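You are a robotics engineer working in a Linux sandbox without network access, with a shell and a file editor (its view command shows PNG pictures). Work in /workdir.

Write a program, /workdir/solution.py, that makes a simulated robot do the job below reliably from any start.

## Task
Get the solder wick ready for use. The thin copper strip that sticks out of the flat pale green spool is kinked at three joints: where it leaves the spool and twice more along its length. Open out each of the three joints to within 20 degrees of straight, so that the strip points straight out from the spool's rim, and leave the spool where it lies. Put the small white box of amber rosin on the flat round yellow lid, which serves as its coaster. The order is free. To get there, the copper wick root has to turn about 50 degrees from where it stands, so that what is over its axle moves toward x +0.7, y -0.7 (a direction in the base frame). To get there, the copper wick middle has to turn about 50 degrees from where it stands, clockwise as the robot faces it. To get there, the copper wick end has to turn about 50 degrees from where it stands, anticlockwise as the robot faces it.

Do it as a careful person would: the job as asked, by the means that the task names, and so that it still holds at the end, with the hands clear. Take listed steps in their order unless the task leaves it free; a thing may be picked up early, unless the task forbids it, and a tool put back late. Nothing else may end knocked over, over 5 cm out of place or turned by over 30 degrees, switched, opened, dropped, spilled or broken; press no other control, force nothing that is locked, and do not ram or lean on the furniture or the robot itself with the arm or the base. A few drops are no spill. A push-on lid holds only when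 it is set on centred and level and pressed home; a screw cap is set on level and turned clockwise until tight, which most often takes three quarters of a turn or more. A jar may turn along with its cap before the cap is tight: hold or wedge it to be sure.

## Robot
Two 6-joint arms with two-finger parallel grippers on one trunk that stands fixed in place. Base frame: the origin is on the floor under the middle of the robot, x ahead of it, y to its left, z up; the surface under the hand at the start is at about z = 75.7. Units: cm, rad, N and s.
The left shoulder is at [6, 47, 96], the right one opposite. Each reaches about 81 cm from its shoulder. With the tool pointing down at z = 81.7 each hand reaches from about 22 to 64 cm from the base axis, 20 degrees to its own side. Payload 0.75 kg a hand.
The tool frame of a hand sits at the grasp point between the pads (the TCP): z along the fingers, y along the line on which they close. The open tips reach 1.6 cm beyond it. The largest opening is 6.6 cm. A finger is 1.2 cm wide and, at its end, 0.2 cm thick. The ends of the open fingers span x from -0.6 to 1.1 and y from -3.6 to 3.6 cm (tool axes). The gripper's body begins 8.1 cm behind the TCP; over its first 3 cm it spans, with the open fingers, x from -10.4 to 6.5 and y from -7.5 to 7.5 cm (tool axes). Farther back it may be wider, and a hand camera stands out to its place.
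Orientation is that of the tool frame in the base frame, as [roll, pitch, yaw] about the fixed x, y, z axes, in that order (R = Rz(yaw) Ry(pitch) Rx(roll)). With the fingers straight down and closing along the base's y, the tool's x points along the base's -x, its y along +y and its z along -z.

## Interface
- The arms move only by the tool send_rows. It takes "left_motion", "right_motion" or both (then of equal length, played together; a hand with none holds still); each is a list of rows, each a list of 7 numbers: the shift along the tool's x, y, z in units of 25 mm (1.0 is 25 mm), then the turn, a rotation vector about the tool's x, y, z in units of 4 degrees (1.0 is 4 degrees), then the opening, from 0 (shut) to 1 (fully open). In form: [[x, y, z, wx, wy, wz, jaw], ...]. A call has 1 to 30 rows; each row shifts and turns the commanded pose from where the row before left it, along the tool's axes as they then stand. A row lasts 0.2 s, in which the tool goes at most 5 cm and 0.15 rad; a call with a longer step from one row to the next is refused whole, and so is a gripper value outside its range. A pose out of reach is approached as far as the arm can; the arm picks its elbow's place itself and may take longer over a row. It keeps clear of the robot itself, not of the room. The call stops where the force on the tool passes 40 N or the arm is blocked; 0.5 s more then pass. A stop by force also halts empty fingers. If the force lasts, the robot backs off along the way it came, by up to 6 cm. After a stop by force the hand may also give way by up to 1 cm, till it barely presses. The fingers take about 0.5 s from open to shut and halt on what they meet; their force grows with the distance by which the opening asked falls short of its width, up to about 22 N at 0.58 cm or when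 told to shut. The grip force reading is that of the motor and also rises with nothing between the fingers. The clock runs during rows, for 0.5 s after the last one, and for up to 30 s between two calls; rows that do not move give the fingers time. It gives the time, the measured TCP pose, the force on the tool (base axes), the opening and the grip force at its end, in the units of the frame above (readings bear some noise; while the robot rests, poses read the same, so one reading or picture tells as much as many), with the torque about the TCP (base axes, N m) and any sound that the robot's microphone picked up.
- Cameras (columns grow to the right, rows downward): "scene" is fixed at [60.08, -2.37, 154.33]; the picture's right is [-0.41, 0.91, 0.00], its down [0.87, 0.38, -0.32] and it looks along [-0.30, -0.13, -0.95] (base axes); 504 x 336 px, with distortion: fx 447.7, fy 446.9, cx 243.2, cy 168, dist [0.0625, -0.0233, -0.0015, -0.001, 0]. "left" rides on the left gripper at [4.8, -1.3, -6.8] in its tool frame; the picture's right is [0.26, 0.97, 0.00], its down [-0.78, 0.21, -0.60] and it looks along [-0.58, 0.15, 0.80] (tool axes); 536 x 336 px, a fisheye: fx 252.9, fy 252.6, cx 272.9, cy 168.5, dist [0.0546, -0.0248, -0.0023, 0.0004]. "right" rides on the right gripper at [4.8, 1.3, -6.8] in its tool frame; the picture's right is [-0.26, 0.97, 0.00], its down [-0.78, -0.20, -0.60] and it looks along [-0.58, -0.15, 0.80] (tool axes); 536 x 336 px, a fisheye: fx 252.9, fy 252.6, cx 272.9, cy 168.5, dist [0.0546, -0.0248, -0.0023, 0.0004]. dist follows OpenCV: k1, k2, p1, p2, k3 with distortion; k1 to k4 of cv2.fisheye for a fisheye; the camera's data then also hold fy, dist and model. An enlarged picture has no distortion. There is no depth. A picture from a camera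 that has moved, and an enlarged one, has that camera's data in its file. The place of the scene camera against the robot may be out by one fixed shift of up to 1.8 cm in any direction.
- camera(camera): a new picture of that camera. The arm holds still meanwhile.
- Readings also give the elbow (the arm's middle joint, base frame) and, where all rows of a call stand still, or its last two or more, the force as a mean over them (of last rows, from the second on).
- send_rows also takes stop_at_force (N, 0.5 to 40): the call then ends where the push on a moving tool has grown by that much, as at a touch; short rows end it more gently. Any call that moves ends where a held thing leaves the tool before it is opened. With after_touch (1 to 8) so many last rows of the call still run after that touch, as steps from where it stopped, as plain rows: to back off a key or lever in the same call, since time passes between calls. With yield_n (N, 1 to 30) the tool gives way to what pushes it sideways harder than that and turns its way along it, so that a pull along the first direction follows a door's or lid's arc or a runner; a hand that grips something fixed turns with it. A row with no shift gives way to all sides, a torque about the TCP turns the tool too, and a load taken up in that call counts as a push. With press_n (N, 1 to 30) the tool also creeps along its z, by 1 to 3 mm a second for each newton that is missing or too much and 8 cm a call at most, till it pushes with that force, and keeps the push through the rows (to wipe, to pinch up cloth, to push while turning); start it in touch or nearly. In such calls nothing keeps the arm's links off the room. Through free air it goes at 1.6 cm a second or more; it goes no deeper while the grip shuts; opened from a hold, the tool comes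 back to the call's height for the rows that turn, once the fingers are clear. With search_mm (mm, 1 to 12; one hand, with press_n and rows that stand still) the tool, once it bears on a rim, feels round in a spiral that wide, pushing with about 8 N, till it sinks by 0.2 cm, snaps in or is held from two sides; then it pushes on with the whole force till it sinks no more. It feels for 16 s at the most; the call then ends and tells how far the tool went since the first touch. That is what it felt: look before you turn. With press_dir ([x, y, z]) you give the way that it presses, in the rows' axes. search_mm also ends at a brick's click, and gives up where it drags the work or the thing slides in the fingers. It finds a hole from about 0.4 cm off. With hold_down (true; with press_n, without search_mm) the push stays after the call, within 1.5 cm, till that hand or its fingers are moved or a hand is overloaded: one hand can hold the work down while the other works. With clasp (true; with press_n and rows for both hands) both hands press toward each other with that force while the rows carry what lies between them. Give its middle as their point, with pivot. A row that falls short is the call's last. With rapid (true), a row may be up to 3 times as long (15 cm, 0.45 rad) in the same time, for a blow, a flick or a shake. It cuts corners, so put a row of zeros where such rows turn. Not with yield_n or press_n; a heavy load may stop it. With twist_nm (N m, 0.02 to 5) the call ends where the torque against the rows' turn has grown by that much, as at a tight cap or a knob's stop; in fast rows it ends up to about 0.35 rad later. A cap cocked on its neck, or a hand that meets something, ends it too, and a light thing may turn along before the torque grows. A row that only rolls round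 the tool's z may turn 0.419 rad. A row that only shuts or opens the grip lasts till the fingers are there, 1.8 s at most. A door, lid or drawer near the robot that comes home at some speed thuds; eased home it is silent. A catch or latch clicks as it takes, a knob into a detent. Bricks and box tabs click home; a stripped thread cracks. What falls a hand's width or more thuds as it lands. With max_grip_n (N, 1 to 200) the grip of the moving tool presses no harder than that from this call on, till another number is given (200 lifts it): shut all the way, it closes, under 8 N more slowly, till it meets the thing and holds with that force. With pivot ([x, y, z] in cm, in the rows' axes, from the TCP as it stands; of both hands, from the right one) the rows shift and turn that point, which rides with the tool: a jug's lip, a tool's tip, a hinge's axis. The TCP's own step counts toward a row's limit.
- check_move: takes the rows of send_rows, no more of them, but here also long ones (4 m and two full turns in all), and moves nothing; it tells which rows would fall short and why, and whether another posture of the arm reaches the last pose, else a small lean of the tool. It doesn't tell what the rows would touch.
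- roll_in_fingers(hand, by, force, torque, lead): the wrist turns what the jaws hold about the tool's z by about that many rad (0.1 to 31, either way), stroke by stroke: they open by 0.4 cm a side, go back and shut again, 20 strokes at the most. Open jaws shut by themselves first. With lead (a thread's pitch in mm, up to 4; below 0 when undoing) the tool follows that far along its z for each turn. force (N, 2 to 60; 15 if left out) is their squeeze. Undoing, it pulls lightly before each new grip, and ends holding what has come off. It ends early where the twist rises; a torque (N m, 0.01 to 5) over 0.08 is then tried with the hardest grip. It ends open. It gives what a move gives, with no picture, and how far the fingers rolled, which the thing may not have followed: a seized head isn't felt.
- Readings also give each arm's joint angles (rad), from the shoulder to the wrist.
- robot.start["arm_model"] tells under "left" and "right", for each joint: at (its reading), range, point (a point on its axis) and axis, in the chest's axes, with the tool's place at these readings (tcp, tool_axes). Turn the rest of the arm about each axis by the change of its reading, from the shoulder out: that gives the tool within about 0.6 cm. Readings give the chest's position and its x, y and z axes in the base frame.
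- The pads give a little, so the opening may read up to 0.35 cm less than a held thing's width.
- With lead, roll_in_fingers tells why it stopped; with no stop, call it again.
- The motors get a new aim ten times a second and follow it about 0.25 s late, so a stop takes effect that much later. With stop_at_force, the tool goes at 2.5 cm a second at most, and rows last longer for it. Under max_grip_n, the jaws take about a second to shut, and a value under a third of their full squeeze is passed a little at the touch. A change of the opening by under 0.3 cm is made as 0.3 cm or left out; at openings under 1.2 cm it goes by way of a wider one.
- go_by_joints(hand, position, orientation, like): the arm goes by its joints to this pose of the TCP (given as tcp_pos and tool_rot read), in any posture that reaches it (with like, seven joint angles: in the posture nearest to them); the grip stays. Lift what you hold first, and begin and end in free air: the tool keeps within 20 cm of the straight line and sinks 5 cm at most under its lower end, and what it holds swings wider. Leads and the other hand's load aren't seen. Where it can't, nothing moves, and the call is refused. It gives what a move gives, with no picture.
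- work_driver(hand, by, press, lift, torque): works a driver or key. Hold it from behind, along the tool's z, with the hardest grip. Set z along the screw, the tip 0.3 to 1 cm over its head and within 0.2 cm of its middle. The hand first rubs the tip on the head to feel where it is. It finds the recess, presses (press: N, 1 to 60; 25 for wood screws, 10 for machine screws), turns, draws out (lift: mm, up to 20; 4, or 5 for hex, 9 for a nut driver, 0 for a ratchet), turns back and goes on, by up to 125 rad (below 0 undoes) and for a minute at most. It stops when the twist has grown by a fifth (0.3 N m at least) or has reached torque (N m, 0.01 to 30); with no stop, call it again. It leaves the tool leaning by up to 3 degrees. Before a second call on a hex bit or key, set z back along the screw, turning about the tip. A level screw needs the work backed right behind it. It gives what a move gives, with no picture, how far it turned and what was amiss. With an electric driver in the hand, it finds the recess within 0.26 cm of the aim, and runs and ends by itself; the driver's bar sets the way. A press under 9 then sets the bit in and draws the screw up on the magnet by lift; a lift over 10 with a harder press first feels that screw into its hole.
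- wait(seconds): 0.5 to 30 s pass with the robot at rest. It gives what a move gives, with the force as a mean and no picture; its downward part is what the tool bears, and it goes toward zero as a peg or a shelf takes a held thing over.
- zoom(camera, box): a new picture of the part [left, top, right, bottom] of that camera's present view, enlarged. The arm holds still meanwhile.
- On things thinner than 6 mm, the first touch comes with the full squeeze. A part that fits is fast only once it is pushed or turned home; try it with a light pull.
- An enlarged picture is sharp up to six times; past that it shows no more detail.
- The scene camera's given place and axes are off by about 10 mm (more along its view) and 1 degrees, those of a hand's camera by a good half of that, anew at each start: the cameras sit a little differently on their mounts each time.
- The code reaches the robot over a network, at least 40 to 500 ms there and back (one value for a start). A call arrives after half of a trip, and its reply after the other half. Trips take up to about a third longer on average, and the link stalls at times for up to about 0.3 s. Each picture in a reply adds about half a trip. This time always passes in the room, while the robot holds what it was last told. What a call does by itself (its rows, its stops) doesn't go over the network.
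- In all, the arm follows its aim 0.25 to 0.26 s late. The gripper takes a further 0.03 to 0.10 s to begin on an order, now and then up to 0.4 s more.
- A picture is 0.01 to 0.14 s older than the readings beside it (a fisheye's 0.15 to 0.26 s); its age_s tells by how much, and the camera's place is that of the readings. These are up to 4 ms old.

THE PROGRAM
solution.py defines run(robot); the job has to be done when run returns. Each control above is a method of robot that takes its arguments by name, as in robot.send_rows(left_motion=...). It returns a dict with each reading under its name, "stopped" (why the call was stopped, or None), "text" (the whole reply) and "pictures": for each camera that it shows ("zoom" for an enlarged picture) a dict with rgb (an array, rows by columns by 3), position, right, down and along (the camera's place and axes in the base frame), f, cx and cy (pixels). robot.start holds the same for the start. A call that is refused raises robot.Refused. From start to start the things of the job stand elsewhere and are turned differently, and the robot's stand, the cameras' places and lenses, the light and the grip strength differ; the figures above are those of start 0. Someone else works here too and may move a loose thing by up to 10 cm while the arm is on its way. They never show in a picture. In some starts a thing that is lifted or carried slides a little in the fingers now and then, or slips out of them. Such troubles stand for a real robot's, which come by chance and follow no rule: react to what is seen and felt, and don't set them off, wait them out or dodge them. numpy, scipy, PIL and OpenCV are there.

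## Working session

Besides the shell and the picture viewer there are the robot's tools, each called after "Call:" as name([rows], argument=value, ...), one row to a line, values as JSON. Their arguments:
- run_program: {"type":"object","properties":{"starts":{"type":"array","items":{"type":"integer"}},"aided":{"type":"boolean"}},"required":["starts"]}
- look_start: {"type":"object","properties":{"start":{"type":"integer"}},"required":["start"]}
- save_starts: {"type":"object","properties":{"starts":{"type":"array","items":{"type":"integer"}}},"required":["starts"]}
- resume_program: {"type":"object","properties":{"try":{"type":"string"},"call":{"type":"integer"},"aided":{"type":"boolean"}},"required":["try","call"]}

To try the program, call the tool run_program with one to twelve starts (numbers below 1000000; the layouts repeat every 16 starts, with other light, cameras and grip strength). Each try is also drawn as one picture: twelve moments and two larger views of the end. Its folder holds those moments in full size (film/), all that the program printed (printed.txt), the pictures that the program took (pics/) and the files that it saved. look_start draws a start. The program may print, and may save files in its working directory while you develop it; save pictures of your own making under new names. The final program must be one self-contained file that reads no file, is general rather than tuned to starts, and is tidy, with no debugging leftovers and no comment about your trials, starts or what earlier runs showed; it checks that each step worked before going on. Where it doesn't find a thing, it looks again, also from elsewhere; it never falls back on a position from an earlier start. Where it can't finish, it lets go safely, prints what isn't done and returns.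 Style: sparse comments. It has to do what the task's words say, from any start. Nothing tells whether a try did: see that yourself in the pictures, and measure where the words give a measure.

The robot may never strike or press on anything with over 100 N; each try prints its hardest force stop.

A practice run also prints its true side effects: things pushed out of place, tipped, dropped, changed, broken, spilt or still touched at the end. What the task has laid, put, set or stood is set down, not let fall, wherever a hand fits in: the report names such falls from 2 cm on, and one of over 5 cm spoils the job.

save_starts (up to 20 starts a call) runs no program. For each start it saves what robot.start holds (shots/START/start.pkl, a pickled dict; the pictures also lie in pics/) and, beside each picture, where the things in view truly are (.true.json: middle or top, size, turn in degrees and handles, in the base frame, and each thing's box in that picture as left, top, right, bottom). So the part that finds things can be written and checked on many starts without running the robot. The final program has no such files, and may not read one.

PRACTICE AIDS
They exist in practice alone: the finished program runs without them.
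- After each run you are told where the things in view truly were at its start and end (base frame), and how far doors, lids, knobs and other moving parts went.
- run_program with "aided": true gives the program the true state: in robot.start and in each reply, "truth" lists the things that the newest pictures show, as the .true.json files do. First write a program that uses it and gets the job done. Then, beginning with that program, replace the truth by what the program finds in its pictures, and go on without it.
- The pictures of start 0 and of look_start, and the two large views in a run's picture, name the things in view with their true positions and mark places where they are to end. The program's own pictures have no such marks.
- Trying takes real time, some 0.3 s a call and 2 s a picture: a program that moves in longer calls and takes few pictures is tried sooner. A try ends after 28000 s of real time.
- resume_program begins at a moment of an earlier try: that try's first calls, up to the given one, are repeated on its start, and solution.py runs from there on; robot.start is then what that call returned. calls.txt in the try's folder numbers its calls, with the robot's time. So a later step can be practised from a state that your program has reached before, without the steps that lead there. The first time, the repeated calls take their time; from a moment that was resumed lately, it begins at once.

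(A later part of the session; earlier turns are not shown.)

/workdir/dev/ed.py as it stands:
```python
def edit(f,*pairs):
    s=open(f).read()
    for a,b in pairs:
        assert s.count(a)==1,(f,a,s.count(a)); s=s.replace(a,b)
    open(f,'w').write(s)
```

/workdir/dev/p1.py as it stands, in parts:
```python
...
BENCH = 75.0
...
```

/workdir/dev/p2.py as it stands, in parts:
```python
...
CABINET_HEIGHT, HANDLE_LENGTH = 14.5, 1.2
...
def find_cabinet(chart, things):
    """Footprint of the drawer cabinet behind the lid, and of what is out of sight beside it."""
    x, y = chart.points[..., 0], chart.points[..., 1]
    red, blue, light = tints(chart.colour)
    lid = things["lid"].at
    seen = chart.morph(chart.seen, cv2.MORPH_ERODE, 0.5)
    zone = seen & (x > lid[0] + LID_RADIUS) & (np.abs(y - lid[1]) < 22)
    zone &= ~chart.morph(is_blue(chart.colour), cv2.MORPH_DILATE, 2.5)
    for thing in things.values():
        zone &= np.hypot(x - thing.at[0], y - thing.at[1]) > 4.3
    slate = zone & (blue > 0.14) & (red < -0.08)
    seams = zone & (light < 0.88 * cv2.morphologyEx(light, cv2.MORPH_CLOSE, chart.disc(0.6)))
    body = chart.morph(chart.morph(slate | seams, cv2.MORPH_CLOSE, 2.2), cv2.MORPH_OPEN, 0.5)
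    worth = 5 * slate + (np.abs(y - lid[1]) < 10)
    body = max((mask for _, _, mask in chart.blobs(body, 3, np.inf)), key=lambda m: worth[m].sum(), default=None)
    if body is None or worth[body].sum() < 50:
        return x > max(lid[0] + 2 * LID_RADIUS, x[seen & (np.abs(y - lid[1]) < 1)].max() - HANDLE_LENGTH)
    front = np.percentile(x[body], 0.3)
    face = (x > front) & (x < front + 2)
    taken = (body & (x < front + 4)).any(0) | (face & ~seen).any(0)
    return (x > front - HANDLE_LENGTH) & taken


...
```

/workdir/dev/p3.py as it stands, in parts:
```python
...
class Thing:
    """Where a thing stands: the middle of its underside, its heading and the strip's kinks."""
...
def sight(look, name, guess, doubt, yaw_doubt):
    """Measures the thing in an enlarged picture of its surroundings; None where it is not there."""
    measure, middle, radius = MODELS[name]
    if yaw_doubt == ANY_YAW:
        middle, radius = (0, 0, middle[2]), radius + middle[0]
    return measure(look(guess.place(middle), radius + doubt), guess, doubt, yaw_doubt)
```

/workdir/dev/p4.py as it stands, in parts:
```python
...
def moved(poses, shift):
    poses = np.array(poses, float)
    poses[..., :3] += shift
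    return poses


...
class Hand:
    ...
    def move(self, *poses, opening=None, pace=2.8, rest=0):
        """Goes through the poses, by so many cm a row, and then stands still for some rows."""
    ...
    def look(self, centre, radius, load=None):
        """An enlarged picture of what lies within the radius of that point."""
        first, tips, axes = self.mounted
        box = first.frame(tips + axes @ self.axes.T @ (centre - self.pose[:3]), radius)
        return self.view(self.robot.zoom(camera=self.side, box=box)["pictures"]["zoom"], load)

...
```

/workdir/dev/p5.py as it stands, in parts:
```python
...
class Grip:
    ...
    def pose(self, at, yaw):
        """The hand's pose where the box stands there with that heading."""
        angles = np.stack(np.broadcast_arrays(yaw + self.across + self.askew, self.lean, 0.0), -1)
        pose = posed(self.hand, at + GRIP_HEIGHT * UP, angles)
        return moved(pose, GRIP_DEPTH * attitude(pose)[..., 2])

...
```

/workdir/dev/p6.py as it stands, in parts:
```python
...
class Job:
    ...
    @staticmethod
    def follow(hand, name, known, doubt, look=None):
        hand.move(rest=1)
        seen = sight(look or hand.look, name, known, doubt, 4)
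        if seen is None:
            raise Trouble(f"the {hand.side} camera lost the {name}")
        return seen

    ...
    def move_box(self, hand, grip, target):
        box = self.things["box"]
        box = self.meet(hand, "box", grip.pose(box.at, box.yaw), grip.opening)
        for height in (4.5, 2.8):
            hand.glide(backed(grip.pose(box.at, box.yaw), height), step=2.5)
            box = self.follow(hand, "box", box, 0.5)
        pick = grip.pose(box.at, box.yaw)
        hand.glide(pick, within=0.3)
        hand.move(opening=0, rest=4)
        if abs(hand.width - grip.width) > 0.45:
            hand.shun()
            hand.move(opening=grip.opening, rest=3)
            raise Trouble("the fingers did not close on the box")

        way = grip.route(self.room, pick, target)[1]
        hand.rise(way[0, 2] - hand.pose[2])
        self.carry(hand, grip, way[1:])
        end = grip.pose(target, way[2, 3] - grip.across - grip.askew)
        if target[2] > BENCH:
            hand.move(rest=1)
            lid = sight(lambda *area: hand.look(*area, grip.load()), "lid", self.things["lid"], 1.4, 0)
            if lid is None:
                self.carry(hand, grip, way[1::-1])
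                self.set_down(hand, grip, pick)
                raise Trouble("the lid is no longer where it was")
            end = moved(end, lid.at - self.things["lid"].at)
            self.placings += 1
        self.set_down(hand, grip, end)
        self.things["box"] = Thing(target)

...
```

Call:
run_program(starts=[127,128,129,130,131,132,133,134])

```text
start 127: the program ran to its end; ended at 189 s after 147 calls; force stops 0; side effects: none; picture: runs/023_start127/film.png
truly, at the start (base frame, cm): copper wick root middle [43.5, 6.7, 75.9], turned to 49.9 degrees (shut -60.0, open 60.0); copper wick middle middle [44.4, 5.8, 76.5], turned to -50.0 degrees (shut -60.0, open 60.0); copper wick end middle [45.3, 4.8, 77.2], turned to 50.0 degrees (shut -60.0, open 60.0); rosin box middle [52.6, 7.8, 76.1], turned -156.0 degrees; flux tub lid middle [49.7, 15.0, 75.4], turned -90.0 degrees; flux paste tub middle [37.8, -15.3, 77.8], turned -9.0 degrees; cameras drawer middle [64.0, 28.0, 86.1], slid to 0.0 (shut 0.0, open 9.5); speakers drawer middle [64.0, 21.3, 86.1], slid to 0.0 (shut 0.0, open 9.5); spare speaker middle [63.6, 21.3, 85.2], turned -80.0 degrees; microscope head middle [36.2, -30.0, 104.8], slid to -0.0 (shut -2.0, open 2.0); chips drawer middle [64.0, 28.0, 81.4], slid to 0.0 (shut 0.0, open 9.5); dust blower middle [36.8, -24.7, 78.8]; motors drawer middle [64.0, 14.6, 86.1], slid to 0.0 (shut 0.0, open 9.5); shields drawer middle [64.0, 21.3, 81.4], slid to 0.0 (shut 0.0, open 9.5); solder wick spool middle [42.0, 9.0, 75.4], turned -90.0 degrees; parts cabinet middle [64.9, 18.0, 82.2], turned -90.0 degrees
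truly, at the end (base frame, cm): copper wick root middle [43.3, 6.8, 75.2], turned to -8.6 degrees (shut -60.0, open 60.0); copper wick middle middle [44.4, 5.7, 75.1], turned to 7.5 degrees (shut -60.0, open 60.0); copper wick end middle [45.4, 4.3, 75.0], turned to 0.9 degrees (shut -60.0, open 60.0); rosin box middle [49.4, 14.9, 77.0], turned -175.0 degrees; flux tub lid middle [49.7, 14.9, 75.4], turned -90.0 degrees; microscope head middle [36.2, -30.0, 104.8], slid to -0.0 (shut -2.0, open 2.0); dust blower middle [36.8, -24.7, 78.8]; flux paste tub middle [37.8, -15.3, 77.8], turned -9.0 degrees; solder paste jar middle [36.6, -38.0, 77.5], turned 10.0 degrees; soldering iron middle [27.1, -44.5, 76.4], turned 180.0 degrees; solder wick spool middle [41.7, 9.3, 75.4], turned -92.0 degrees; grey chip middle [39.6, -34.2, 76.1], turned -94.0 degrees; green chip middle [40.8, -35.6, 76.1], turned -94.0 degrees; phone main board middle [34.4, -48.8, 77.3], turned -64.0 degrees; paste jar lid middle [43.5, -38.1, 76.4], turned -90.0 degrees; board holder middle [36.0, -47.7, 76.9], turned -64.0 degrees
truly, parts that move: copper wick root turns from -60 (shut) to 60 (open) degrees: 49.9 at the start, -9.7 to 49.9 on the way, -8.6 at the end; copper wick middle turns from -60 (shut) to 60 (open) degrees: -50 at the start, -53.7 to 9.9 on the way, 7.5 at the end; copper wick end turns from -60 (shut) to 60 (open) degrees: 50 at the start, 0.9 to 50 on the way, 0.9 at the end; cameras drawer slides from 0 (shut) to 95 (open) mm: 0 at the start, 0 to 0 on the way, 0 at the end; speakers drawer slides from 0 (shut) to 95 (open) mm: 0 at the start, 0 to 0 on the way, 0 at the end; microscope head slides from -20 (shut) to 20 (open) mm: -0 at the start, -0 to -0 on the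 way, -0 at the end; chips drawer slides from 0 (shut) to 95 (open) mm: 0 at the start, 0 to 0 on the way, 0 at the end; motors drawer slides from 0 (shut) to 95 (open) mm: 0 at the start, 0 to 0 on the way, 0 at the end
[147] The strip is straight and the box stands on the lid.

start 128: the program ran to its end; ended at 140 s after 110 calls; force stops 0; side effects: none; picture: runs/023_start128/film.png
truly, at the start (base frame, cm): copper wick middle middle [44.4, -14.2, 76.5], turned to -50.0 degrees (shut -60.0, open 60.0); rosin box middle [59.2, -17.9, 76.1], turned 27.0 degrees; flux tub lid middle [54.0, -0.6, 75.4], turned -90.0 degrees; ring light switch middle [43.0, -46.1, 102.3], turned to 44.0 degrees (shut 0.0, open 44.0); flux paste tub middle [42.0, -37.5, 77.8], turned 105.0 degrees; dust blower middle [36.8, -44.6, 78.8]; microscope head middle [36.2, -50.0, 104.8], slid to -0.0 (shut -2.0, open 2.0); battery cell pack middle [53.0, -39.3, 78.2], turned -90.0 degrees; heat tape roll middle [51.9, -39.5, 77.0], turned -90.0 degrees; microscope cord middle [58.3, -41.9, 85.1]; solder wick spool middle [42.0, -11.0, 75.4], turned -90.0 degrees; focus knob middle [46.1, -57.6, 96.5], turned to -0.2 degrees (shut -300.0, open 300.0); grey chip middle [39.6, -54.2, 76.1], turned -94.0 degrees; green chip middle [40.8, -55.6, 76.1], turned -94.0 degrees; solder paste jar middle [36.6, -58.0, 77.5], turned 10.0 degrees; paste jar lid middle [43.5, -58.1, 76.4], turned -90.0 degrees
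truly, at the end (base frame, cm): rosin box middle [53.8, -0.4, 77.0], turned 28.0 degrees; flux tub lid middle [54.2, -0.5, 75.4], turned -90.0 degrees; solder wick spool middle [41.6, -10.8, 75.4], turned -89.0 degrees; microscope head middle [36.2, -50.0, 104.8], slid to -0.0 (shut -2.0, open 2.0); dust blower middle [36.8, -44.6, 78.8]; flux paste tub middle [42.0, -37.5, 77.8], turned 105.0 degrees; ring light switch middle [43.0, -46.1, 102.3], turned to 44.0 degrees (shut 0.0, open 44.0)
truly, parts that move: copper wick middle turns from -60 (shut) to 60 (open) degrees: -50 at the start, -50.7 to -0.1 on the way, -0.1 at the end; ring light switch turns from 0 (shut) to 44 (open) degrees: 44 at the start, 44 to 44 on the way, 44 at the end; microscope head slides from -20 (shut) to 20 (open) mm: -0 at the start, -0 to -0 on the way, -0 at the end; focus knob turns from -300 (shut) to 300 (open) degrees: -0.2 at the start, -0.2 to -0.2 on the way, -0.2 at the end; motors drawer slides from 0 (shut) to 95 (open) mm: 0 at the start, 0 to 0 on the way, 0 at the end; speakers drawer slides from 0 (shut) to 95 (open) mm: 0 at the start, 0 to 0 on the way, 0 at the end; ports drawer slides from 0 (shut) to 95 (open) mm: 0 at the start, 0 to 0 on the way, 0 at the end; trays drawer slides from 0 (shut) to 95 (open) mm: 0 at the start, 0 to 0 on the way, 0 at the end
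[110] The strip is straight and the box stands on the lid.

start 129: the program ran to its end; ended at 246 s after 169 calls; force stops 0; side effects: none; picture: runs/023_start129/film.png
truly, at the start (base frame, cm): rosin box middle [55.8, -6.5, 76.1], turned 11.0 degrees; flux tub lid middle [55.5, 0.0, 75.4], turned -90.0 degrees; ring light switch middle [47.9, -41.2, 102.3], turned to 44.0 degrees (shut 0.0, open 44.0); microscope head middle [41.2, -45.0, 104.8], slid to -0.0 (shut -2.0, open 2.0); zoom knob middle [37.2, -47.3, 99.7], turned to 0.0 degrees (shut 0.0, open 270.0); flux paste tub middle [45.8, -32.8, 77.8], turned -25.0 degrees; dust blower middle [41.8, -39.7, 78.8]; microscope cord middle [63.3, -36.9, 85.1]; battery cell pack middle [58.0, -34.4, 78.2], turned -90.0 degrees; heat tape roll middle [56.9, -34.5, 77.0], turned -90.0 degrees; solder wick spool middle [47.0, -6.0, 75.4], turned -90.0 degrees; grey chip middle [44.6, -49.2, 76.1], turned -94.0 degrees; green chip middle [45.8, -50.6, 76.1], turned -94.0 degrees; solder paste jar middle [41.6, -53.0, 77.5], turned 10.0 degrees; paste jar lid middle [48.5, -53.1, 76.4], turned -90.0 degrees; ports drawer middle [69.8, -7.1, 86.1], slid to 0.0 (shut 0.0, open 9.5)
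truly, at the end (base frame, cm): rosin box middle [55.6, 0.1, 77.0], turned 38.0 degrees; flux tub lid middle [55.7, -0.2, 75.4], turned -90.0 degrees; zoom knob middle [37.2, -47.3, 99.7], turned to 0.0 degrees (shut 0.0, open 270.0); microscope head middle [41.2, -45.0, 104.8], slid to -0.0 (shut -2.0, open 2.0); ring light thumbscrew middle [38.8, -49.3, 97.1], turned to -0.0 degrees (shut 0.0, open 360.0); dust blower middle [41.8, -39.7, 78.8]; flux paste tub middle [45.8, -32.8, 77.8], turned -25.0 degrees; ring light switch middle [47.9, -41.2, 102.3], turned to 44.0 degrees (shut 0.0, open 44.0); solder wick spool middle [46.8, -6.0, 75.4], turned -93.0 degrees
truly, parts that move: ring light switch turns from 0 (shut) to 44 (open) degrees: 44 at the start, 44 to 44 on the way, 44 at the end; microscope head slides from -20 (shut) to 20 (open) mm: -0 at the start, -0 to -0 on the way, -0 at the end; zoom knob turns from 0 (shut) to 270 (open) degrees: 0 at the start, 0 to 0 on the way, 0 at the end; ports drawer slides from 0 (shut) to 95 (open) mm: 0 at the start, 0 to 0 on the way, 0 at the end; speakers drawer slides from 0 (shut) to 95 (open) mm: 0 at the start, 0 to 0 on the way, 0 at the end; cameras drawer slides from 0 (shut) to 95 (open) mm: 0 at the start, 0 to 0 on the way, 0 at the end; motors drawer slides from 0 (shut) to 95 (open) mm: 0 at the start, 0 to 0 on the way, 0 at the end; shields drawer slides from 0 (shut) to 95 (open) mm: 0 at the start, 0 to 0 on the way, 0 at the end
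[169] The strip is straight and the box stands on the lid.

start 130: the program ran to its end; ended at 249 s after 155 calls; force stops 0; side effects: none; picture: runs/023_start130/film.png
truly, at the start (base frame, cm): rosin box middle [60.0, 5.8, 76.1], turned -143.0 degrees; flux tub lid middle [59.0, 14.4, 75.4], turned -90.0 degrees; microscope head middle [41.2, -35.0, 104.8], slid to -0.0 (shut -2.0, open 2.0); ring light switch middle [48.0, -31.1, 102.3], turned to 44.0 degrees (shut 0.0, open 44.0); solder wick spool middle [47.0, 4.0, 75.4], turned -90.0 degrees; flux paste tub middle [44.6, -20.2, 77.8], turned -153.0 degrees; dust blower middle [41.8, -29.6, 78.8]; motors drawer middle [73.3, 14.1, 86.1], slid to 0.0 (shut 0.0, open 9.5); speakers drawer middle [73.3, 20.8, 86.1], slid to 0.0 (shut 0.0, open 9.5); battery cell pack middle [58.0, -24.3, 78.2], turned -90.0 degrees; heat tape roll middle [56.9, -24.5, 77.0], turned -90.0 degrees; ports drawer middle [73.3, 7.4, 86.1], slid to 0.0 (shut 0.0, open 9.5); microscope cord middle [63.3, -26.9, 85.1]; cameras drawer middle [73.3, 27.5, 86.1], slid to 0.0 (shut 0.0, open 9.5); trays drawer middle [73.3, 14.1, 81.4], slid to 0.0 (shut 0.0, open 9.5); shields drawer middle [73.3, 20.8, 81.4], slid to 0.0 (shut 0.0, open 9.5)
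truly, at the end (base frame, cm): rosin box middle [59.4, 14.0, 77.0], turned -147.0 degrees; flux tub lid middle [59.1, 14.3, 75.4], turned -90.0 degrees; zoom knob middle [37.2, -37.3, 99.7], turned to 0.0 degrees (shut 0.0, open 270.0); ring light thumbscrew middle [38.8, -39.3, 97.1], turned to -0.0 degrees (shut 0.0, open 360.0); microscope head middle [41.2, -35.0, 104.8], slid to -0.0 (shut -2.0, open 2.0); flux paste tub middle [44.6, -20.2, 77.8], turned -153.0 degrees; solder wick spool middle [46.3, 4.7, 75.4], turned -88.0 degrees; soldering iron middle [32.1, -49.5, 76.4], turned 180.0 degrees; solder paste jar middle [41.6, -43.0, 77.5], turned 10.0 degrees
truly, parts that move: microscope head slides from -20 (shut) to 20 (open) mm: -0 at the start, -0 to -0 on the way, -0 at the end; ring light switch turns from 0 (shut) to 44 (open) degrees: 44 at the start, 44 to 44 on the way, 44 at the end; motors drawer slides from 0 (shut) to 95 (open) mm: 0 at the start, 0 to 0 on the way, 0 at the end; speakers drawer slides from 0 (shut) to 95 (open) mm: 0 at the start, 0 to 0 on the way, 0 at the end; ports drawer slides from 0 (shut) to 95 (open) mm: 0 at the start, 0 to 0 on the way, 0 at the end; cameras drawer slides from 0 (shut) to 95 (open) mm: 0 at the start, 0 to 0 on the way, 0 at the end; trays drawer slides from 0 (shut) to 95 (open) mm: 0 at the start, 0 to 0 on the way, 0 at the end; shields drawer slides from 0 (shut) to 95 (open) mm: 0 at the start, 0 to 0 on the way, 0 at the end
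[155] The strip is straight and the box stands on the lid.

start 131: the program ran to its end; ended at 252 s after 186 calls; force stops 0; side effects: none; picture: runs/023_start131/film.png
truly, at the start (base frame, cm): copper wick middle middle [49.4, -4.2, 76.5], turned to -50.0 degrees (shut -60.0, open 60.0); rosin box middle [40.9, -5.8, 76.1], turned -147.0 degrees; flux tub lid middle [54.1, 5.0, 75.4], turned -90.0 degrees; microscope head middle [41.2, -40.0, 104.8], slid to -0.0 (shut -2.0, open 2.0); flux paste tub middle [45.4, -25.1, 77.8], turned -159.0 degrees; dust blower middle [41.8, -34.6, 78.8]; battery cell pack middle [58.0, -29.3, 78.2], turned -90.0 degrees; heat tape roll middle [56.9, -29.5, 77.0], turned -90.0 degrees; microscope cord middle [63.3, -31.9, 85.1]; grey chip middle [44.6, -44.2, 76.1], turned -94.0 degrees; green chip middle [45.8, -45.6, 76.1], turned -94.0 degrees; solder wick spool middle [47.0, -1.0, 75.4], turned -90.0 degrees; solder paste jar middle [41.6, -48.0, 77.5], turned 10.0 degrees; paste jar lid middle [48.5, -48.1, 76.4], turned -90.0 degrees; ports drawer middle [68.4, -2.1, 86.1], slid to 0.0 (shut 0.0, open 9.5); glue tube middle [52.2, -51.5, 77.2], turned 174.0 degrees
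truly, at the end (base frame, cm): rosin box middle [54.1, 4.9, 77.0], turned -98.0 degrees; flux tub lid middle [54.2, 5.0, 75.4], turned -90.0 degrees; zoom knob middle [37.2, -42.3, 99.7], turned to 0.0 degrees (shut 0.0, open 270.0); microscope head middle [41.2, -40.0, 104.8], slid to -0.0 (shut -2.0, open 2.0); ring light thumbscrew middle [38.8, -44.3, 97.1], turned to -0.0 degrees (shut 0.0, open 360.0); dust blower middle [41.8, -34.6, 78.8]; flux paste tub middle [45.4, -25.1, 77.8], turned -159.0 degrees; ring light switch middle [48.0, -36.1, 102.3], turned to 44.0 degrees (shut 0.0, open 44.0)
truly, parts that move: copper wick middle turns from -60 (shut) to 60 (open) degrees: -50 at the start, -50.9 to 0.8 on the way, -4.7 at the end; microscope head slides from -20 (shut) to 20 (open) mm: -0 at the start, -0 to -0 on the way, -0 at the end; ports drawer slides from 0 (shut) to 95 (open) mm: 0 at the start, 0 to 0 on the way, 0 at the end; speakers drawer slides from 0 (shut) to 95 (open) mm: 0 at the start, 0 to 0 on the way, 0 at the end; cameras drawer slides from 0 (shut) to 95 (open) mm: 0 at the start, 0 to 0 on the way, 0 at the end; motors drawer slides from 0 (shut) to 95 (open) mm: 0 at the start, 0 to 0 on the way, 0 at the end; shields drawer slides from 0 (shut) to 95 (open) mm: 0 at the start, 0 to 0 on the way, 0 at the end; chips drawer slides from 0 (shut) to 95 (open) mm: 0 at the start, 0 to 0 on the way, 0 at the end
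[186] The strip is straight and the box stands on the lid.

start 132: the program ran to its end; ended at 226 s after 160 calls; force stops 0; side effects: none; picture: runs/023_start132/film.png
truly, at the start (base frame, cm): copper wick root middle [38.5, -13.3, 75.9], turned to 49.9 degrees (shut -60.0, open 60.0); copper wick middle middle [39.4, -14.2, 76.5], turned to -50.0 degrees (shut -60.0, open 60.0); copper wick end middle [40.3, -15.2, 77.2], turned to 50.0 degrees (shut -60.0, open 60.0); rosin box middle [47.1, -16.3, 76.1], turned -48.0 degrees; flux tub lid middle [53.3, -5.0, 75.4], turned -90.0 degrees; ring light switch middle [37.9, -46.2, 102.1], turned to 44.0 degrees (shut 0.0, open 44.0); microscope cord middle [53.3, -42.0, 85.0]; microscope head middle [31.2, -50.0, 104.6], slid to -0.17 (shut -2.0, open 2.0); battery cell pack middle [48.0, -39.4, 78.2], turned -90.0 degrees; heat tape roll middle [46.9, -39.5, 77.0], turned -90.0 degrees; flux paste tub middle [36.1, -37.2, 77.8], turned 71.0 degrees; dust blower middle [31.8, -44.7, 78.8]; grey chip middle [34.6, -54.2, 76.1], turned -94.0 degrees; green chip middle [35.8, -55.6, 76.1], turned -94.0 degrees; paste jar lid middle [38.5, -58.1, 76.4], turned -90.0 degrees; button flex middle [45.5, -59.9, 76.4], turned -90.0 degrees
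truly, at the end (base frame, cm): copper wick root middle [38.4, -14.0, 75.2], turned to -9.3 degrees (shut -60.0, open 60.0); copper wick middle middle [39.4, -15.2, 75.0], turned to 8.9 degrees (shut -60.0, open 60.0); copper wick end middle [40.4, -16.6, 75.0], turned to 0.2 degrees (shut -60.0, open 60.0); rosin box middle [53.7, -5.1, 77.0], turned 1.0 degrees; flux tub lid middle [53.4, -4.9, 75.4], turned -90.0 degrees; solder wick spool middle [36.8, -11.5, 75.4], turned -93.0 degrees; flux paste tub middle [36.1, -37.2, 77.8], turned 71.0 degrees; microscope head middle [31.2, -50.0, 104.6], slid to -0.17 (shut -2.0, open 2.0); dust blower middle [31.8, -44.7, 78.8]; heat tape roll middle [46.9, -39.5, 77.0], turned -90.0 degrees
truly, parts that move: copper wick root turns from -60 (shut) to 60 (open) degrees: 49.9 at the start, -10.8 to 49.9 on the way, -9.3 at the end; copper wick middle turns from -60 (shut) to 60 (open) degrees: -50 at the start, -55.6 to 12.4 on the way, 8.9 at the end; copper wick end turns from -60 (shut) to 60 (open) degrees: 50 at the start, 0.2 to 50 on the way, 0.2 at the end; ring light switch turns from 0 (shut) to 44 (open) degrees: 44 at the start, 44 to 44 on the way, 44 at the end; microscope head slides from -20 (shut) to 20 (open) mm: -1.7 at the start, -1.7 to -1.7 on the way, -1.7 at the end; speakers drawer slides from 0 (shut) to 95 (open) mm: 0 at the start, 0 to 0 on the way, 0 at the end; cameras drawer slides from 0 (shut) to 95 (open) mm: 0 at the start, 0 to 0 on the way, 0 at the end; motors drawer slides from 0 (shut) to 95 (open) mm: 0 at the start, 0 to 0 on the way, 0 at the end
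[160] The strip is straight and the box stands on the lid.

start 133: the program ran to its end; ended at 240 s after 165 calls; force stops 0; side effects: none; picture: runs/023_start133/film.png
truly, at the start (base frame, cm): rosin box middle [57.7, -20.1, 76.1], turned 74.0 degrees; flux tub lid middle [56.0, -5.0, 75.4], turned -90.0 degrees; microscope head middle [41.2, -50.0, 104.8], slid to -0.0 (shut -2.0, open 2.0); ring light switch middle [47.9, -46.2, 102.3], turned to 44.0 degrees (shut 0.0, open 44.0); dust blower middle [41.8, -44.7, 78.8]; flux paste tub middle [46.9, -36.4, 77.8], turned 164.0 degrees; solder wick spool middle [47.0, -11.0, 75.4], turned -90.0 degrees; focus knob middle [51.1, -57.6, 96.5], turned to -0.2 degrees (shut -300.0, open 300.0); heat tape roll middle [56.9, -39.5, 77.0], turned -90.0 degrees; battery cell pack middle [58.0, -39.4, 78.2], turned -90.0 degrees; cameras drawer middle [70.3, 8.0, 86.1], slid to 0.0 (shut 0.0, open 9.5); speakers drawer middle [70.3, 1.3, 86.1], slid to 0.0 (shut 0.0, open 9.5); microscope cord middle [63.3, -41.9, 85.1]; chips drawer middle [70.3, 8.0, 81.4], slid to 0.0 (shut 0.0, open 9.5); solder paste jar middle [41.6, -58.0, 77.5], turned 10.0 degrees; motors drawer middle [70.3, -5.4, 86.1], slid to 0.0 (shut 0.0, open 9.5)
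truly, at the end (base frame, cm): rosin box middle [56.2, -5.0, 77.0], turned 46.0 degrees; flux tub lid middle [56.1, -4.9, 75.4], turned -90.0 degrees; zoom knob middle [37.2, -52.3, 99.7], turned to 0.0 degrees (shut 0.0, open 270.0); microscope head middle [41.2, -50.0, 104.8], slid to -0.0 (shut -2.0, open 2.0); solder wick spool middle [47.2, -11.4, 75.4], turned -94.0 degrees; dust blower middle [41.8, -44.7, 78.8]; flux paste tub middle [46.9, -36.4, 77.8], turned 164.0 degrees; ring light thumbscrew middle [38.8, -54.3, 97.1], turned to -0.0 degrees (shut 0.0, open 360.0)
truly, parts that move: microscope head slides from -20 (shut) to 20 (open) mm: -0 at the start, -0 to -0 on the way, -0 at the end; ring light switch turns from 0 (shut) to 44 (open) degrees: 44 at the start, 44 to 44 on the way, 44 at the end; focus knob turns from -300 (shut) to 300 (open) degrees: -0.2 at the start, -0.2 to -0.2 on the way, -0.2 at the end; cameras drawer slides from 0 (shut) to 95 (open) mm: 0 at the start, 0 to 0 on the way, 0 at the end; speakers drawer slides from 0 (shut) to 95 (open) mm: 0 at the start, 0 to 0 on the way, 0 at the end; chips drawer slides from 0 (shut) to 95 (open) mm: 0 at the start, 0 to 0 on the way, 0 at the end; motors drawer slides from 0 (shut) to 95 (open) mm: 0 at the start, 0 to 0 on the way, 0 at the end; ports drawer slides from 0 (shut) to 95 (open) mm: 0 at the start, 0 to 0 on the way, 0 at the end
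[102] Looking again: the right camera lost the box
[165] The strip is straight and the box stands on the lid.

start 134: the program ran to its end; ended at 314 s after 227 calls; force stops 0; side effects: none; picture: runs/023_start134/film.png
truly, at the start (base frame, cm): rosin box middle [49.6, -9.1, 76.1], turned -59.0 degrees; flux tub lid middle [54.0, 4.2, 75.4], turned -90.0 degrees; microscope head middle [36.2, -45.0, 104.8], slid to -0.0 (shut -2.0, open 2.0); zoom knob middle [32.2, -47.3, 99.7], turned to 0.0 degrees (shut 0.0, open 270.0); flux paste tub middle [40.6, -31.9, 77.8], turned -145.0 degrees; dust blower middle [36.8, -39.7, 78.8]; solder wick spool middle [42.0, -6.0, 75.4], turned -90.0 degrees; microscope cord middle [58.3, -36.9, 85.1]; battery cell pack middle [53.0, -34.3, 78.2], turned -90.0 degrees; heat tape roll middle [51.9, -34.5, 77.0], turned -90.0 degrees; speakers drawer middle [68.3, 10.5, 86.1], slid to 0.0 (shut 0.0, open 9.5); motors drawer middle [68.3, 3.8, 86.1], slid to 0.0 (shut 0.0, open 9.5); grey chip middle [39.6, -49.2, 76.1], turned -94.0 degrees; cameras drawer middle [68.3, 17.2, 86.1], slid to 0.0 (shut 0.0, open 9.5); ports drawer middle [68.3, -2.9, 86.1], slid to 0.0 (shut 0.0, open 9.5); green chip middle [40.8, -50.6, 76.1], turned -94.0 degrees
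truly, at the end (base frame, cm): rosin box middle [53.1, 3.9, 77.0], turned 48.0 degrees; flux tub lid middle [53.4, 4.0, 75.4], turned -90.0 degrees; microscope head middle [36.2, -45.0, 104.8], slid to -0.0 (shut -2.0, open 2.0); dust blower middle [36.8, -39.7, 78.8]; flux paste tub middle [40.6, -31.9, 77.8], turned -145.0 degrees; ring light switch middle [42.9, -41.2, 102.3], turned to 44.0 degrees (shut 0.0, open 44.0); solder wick spool middle [41.5, -6.5, 75.4], turned -91.0 degrees
truly, parts that move: microscope head slides from -20 (shut) to 20 (open) mm: -0 at the start, -0 to -0 on the way, -0 at the end; zoom knob turns from 0 (shut) to 270 (open) degrees: 0 at the start, 0 to 0 on the way, 0 at the end; speakers drawer slides from 0 (shut) to 95 (open) mm: 0 at the start, 0 to 0 on the way, 0 at the end; motors drawer slides from 0 (shut) to 95 (open) mm: 0 at the start, 0 to 0 on the way, 0 at the end; cameras drawer slides from 0 (shut) to 95 (open) mm: 0 at the start, 0 to 0 on the way, 0 at the end; ports drawer slides from 0 (shut) to 95 (open) mm: 0 at the start, 0 to 0 on the way, 0 at the end; copper wick root turns from -60 (shut) to 60 (open) degrees: 49.9 at the start, -9.7 to 49.9 on the way, -9.1 at the end; copper wick middle turns from -60 (shut) to 60 (open) degrees: -50 at the start, -51.1 to 10.1 on the way, 8.6 at the end
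[227] The strip is straight and the box stands on the lid.
```

```bash
cd /workdir/dev; python3 rs.py 023; grep -v "spool scene" ../runs/023_start134/trace.txt | cut -c1-110 | tail -34; grep -h "lid hand" ../runs/02[023]*/trace.txt | cut -d'[' -f2 | cut -d']' -f1 | awk '{print $3}' | sort -n | tr '\n' ' '
```

```text
023_start127 spool 0.4/-4 lid 0.1 off 0.3 kinks [-10.  11.  -2.] looks 4 touch 4 align [1.2 0.2 0.7] F 28 spare 6.43 NONE 0
023_start128 spool 0.4/-0 lid 0.2 off 0.5 kinks [-6.  2.  4.] looks 2 touch 2 align [1.9 1.2 1.7] F 28 spare 5.06 NONE 0
023_start129 spool 0.2/-3 lid 0.3 off 0.2 kinks [-9.  8.  1.] looks 5 touch 5 align [2.4 0.6 0.2] F 33 spare 3.97 NONE 0
023_start130 spool 1.0/2 lid 0.1 off 0.4 kinks [-10.   9.   0.] looks 4 touch 4 align [1.9 0.6 0.3] F 30 spare 5.18 NONE 0
023_start131 spool 0.1/4 lid 0.1 off 0.2 kinks [-4. -2.  6.] looks 9 touch 4 align [1.2 0.2 1.6 0.5] F 31 spare 4.61 NONE 0
023_start132 spool 0.5/-3 lid 0.1 off 0.3 kinks [-10.   9.   0.] looks 4 touch 4 align [2.4 0.9 0.7] F 25 spare 5.54 NONE 0
023_start133 spool 0.4/-4 lid 0.1 off 0.1 kinks [-10.   9.   0.] looks 4 touch 4 align [2.5 0.7 0.5] F 29 spare 4.89 NONE 2
023_start134 spool 0.7/-1 lid 0.6 off 0.4 kinks [-10.   9.   1.] looks 4 touch 5 align [1.4 0.8 0.6 2.3 0.7] F 34 spare 3.64 NONE 0
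 53 glide [ 0.01 -0.01  0.04]
 63 touch_down [ 0.07  0.21 -0.43] lag 0.75 F [5.5, 6.5, 5.8] w 0.00
 70 sight 7 spool hand [-0.17 -0.03 -0.04] 0 0.95 [-10.  10.  31.] 
 75 glide [-0.09  0.04 -0.1 ]
 84 touch_down [ 0.11  0.19 -0.43] lag 0.62 F [-7.0, -5.2, 4.4] w 0.00
 90 sight 8 spool hand [-0.16 -0.21  0.01] 1 0.95 [-10.   9.   1.] 
 97 sight 10 lid scene [55.42  3.29 75.  ] 0
 98 sight 11 box scene [ 50.79 -10.24  75.  ] -60
 98 choose 6.09 right 2.00 0 30 39 [55.42  3.29 75.9 ]
100 sight 12 box hand [-0.56 -0.1  -0.06] -1
100 align right [-0.56 -0.1  -0.06] [-1.2   1.19  0.22]
105 sight 13 box hand [ 0.08  0.05 -0.1 ] 0
108 sight 14 box hand [-0.04  0.04  0.03] 1
113 glide [-0.11  0.08  0.03]
114 grasp 1.98 [ 0.07  0.19 -0.02]
138 sight 15 lid hand [-0.1   0.05  0.16] 0
152 touch_down [ 0.19  0.1  -0.11] lag 0.36 F [-6.2, -8.0, 3.3] w 1.98
165 sight 17 lid scene [55.32  3.38 75.  ] 0
166 sight 18 box scene [56.61  4.5  75.9 ] 49
173 sight 19 spool hand [-0.33  2.29  0.68] 5 0.72 [-6.  2.  4.] 
173 align left [-0.33  2.29  0.68] [-0.33  2.29  0.68]
174 choose 3.48 left 4.80 270 0 33 [55.32  3.38 75.9 ]
176 sight 20 box hand [ 0.12 -0.64  0.01] 5
176 align left [ 0.12 -0.64  0.01] [-0.21  1.64  0.69]
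181 sight 21 box hand [-0.35 -0.09 -0.22] -1
184 sight 22 box hand [ 0.   -0.05  0.  ] 2
190 glide [-0.07  0.03 -0.07]
191 grasp 4.86 [ 0.04  0.02 -0.1 ]
198 sight 23 lid hand [-0.88 -0.55 -0.05] 0
213 touch_down [ 0.07 -0.07 -0.26] lag 0.71 F [-2.6, 3.4, 2.7] w 4.86
226 sight 25 lid scene [54.79  3.11 75.  ] 0
227 sight 26 box scene [54.42  2.89 75.9 ] 47
227 >> The strip is straight and the box stands on the lid.
227 max force 156 [22.2 24.6 -7.1] spare 3.64
-0.62 -0.27 -0.17 -0.15 -0.11 -0.09 -0.05 -0.02 -0.01 0.03 0.05 0.06 0.09 0.11 0.13 0.14 0.16 0.16 0.2 0.24 0.24 0.3 0.32 0.59 1.43 
```

```bash
cd /workdir/dev; python3 - <<'E'
from ed import edit
edit('p6.py',
('''        end = grip.pose(target, way[2, 3] - grip.across - grip.askew)
        if target[2] > BENCH:
            hand.move(rest=1)
            lid = sight(lambda *area: hand.look(*area, grip.load()), "lid", self.things["lid"], 1.4, 0)
            if lid is None:
''','''        end = grip.pose(target, way[2, 3] - grip.across - grip.askew)
        hand.move(rest=1)
        held = Thing(target + hand.pose[:3] - end[:3], hand.pose[3] - grip.across)
        slid = (sight(hand.look, "box", held, 0.7, 6) or held).at - held.at
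        end = moved(end, slid * (-1, -1, 0))
        if target[2] > BENCH:
            load = grip.load() + slid @ hand.axes
            lid = sight(lambda *area: hand.look(*area, load), "lid", self.things["lid"], 1.4, 0)
            if lid is None:
'''),
('''    def follow(hand, name, known, doubt, look=None):
        hand.move(rest=1)
        seen = sight(look or hand.look, name, known, doubt, 4)''','''    def follow(hand, name, known, doubt):
        hand.move(rest=1)
        seen = sight(hand.look, name, known, doubt, 4)'''))
edit('p2.py',('''x[seen & (np.abs(y - lid[1]) < 1)].max() - HANDLE_LENGTH)''','''x[seen & (np.abs(y - lid[1]) < 1)].max(initial=0) - HANDLE_LENGTH)'''))
E
./mk.sh p1.py p2.py p3.py p4.py p5.py p6.py d2.py
```

```text
1245 /workdir/solution.py
```

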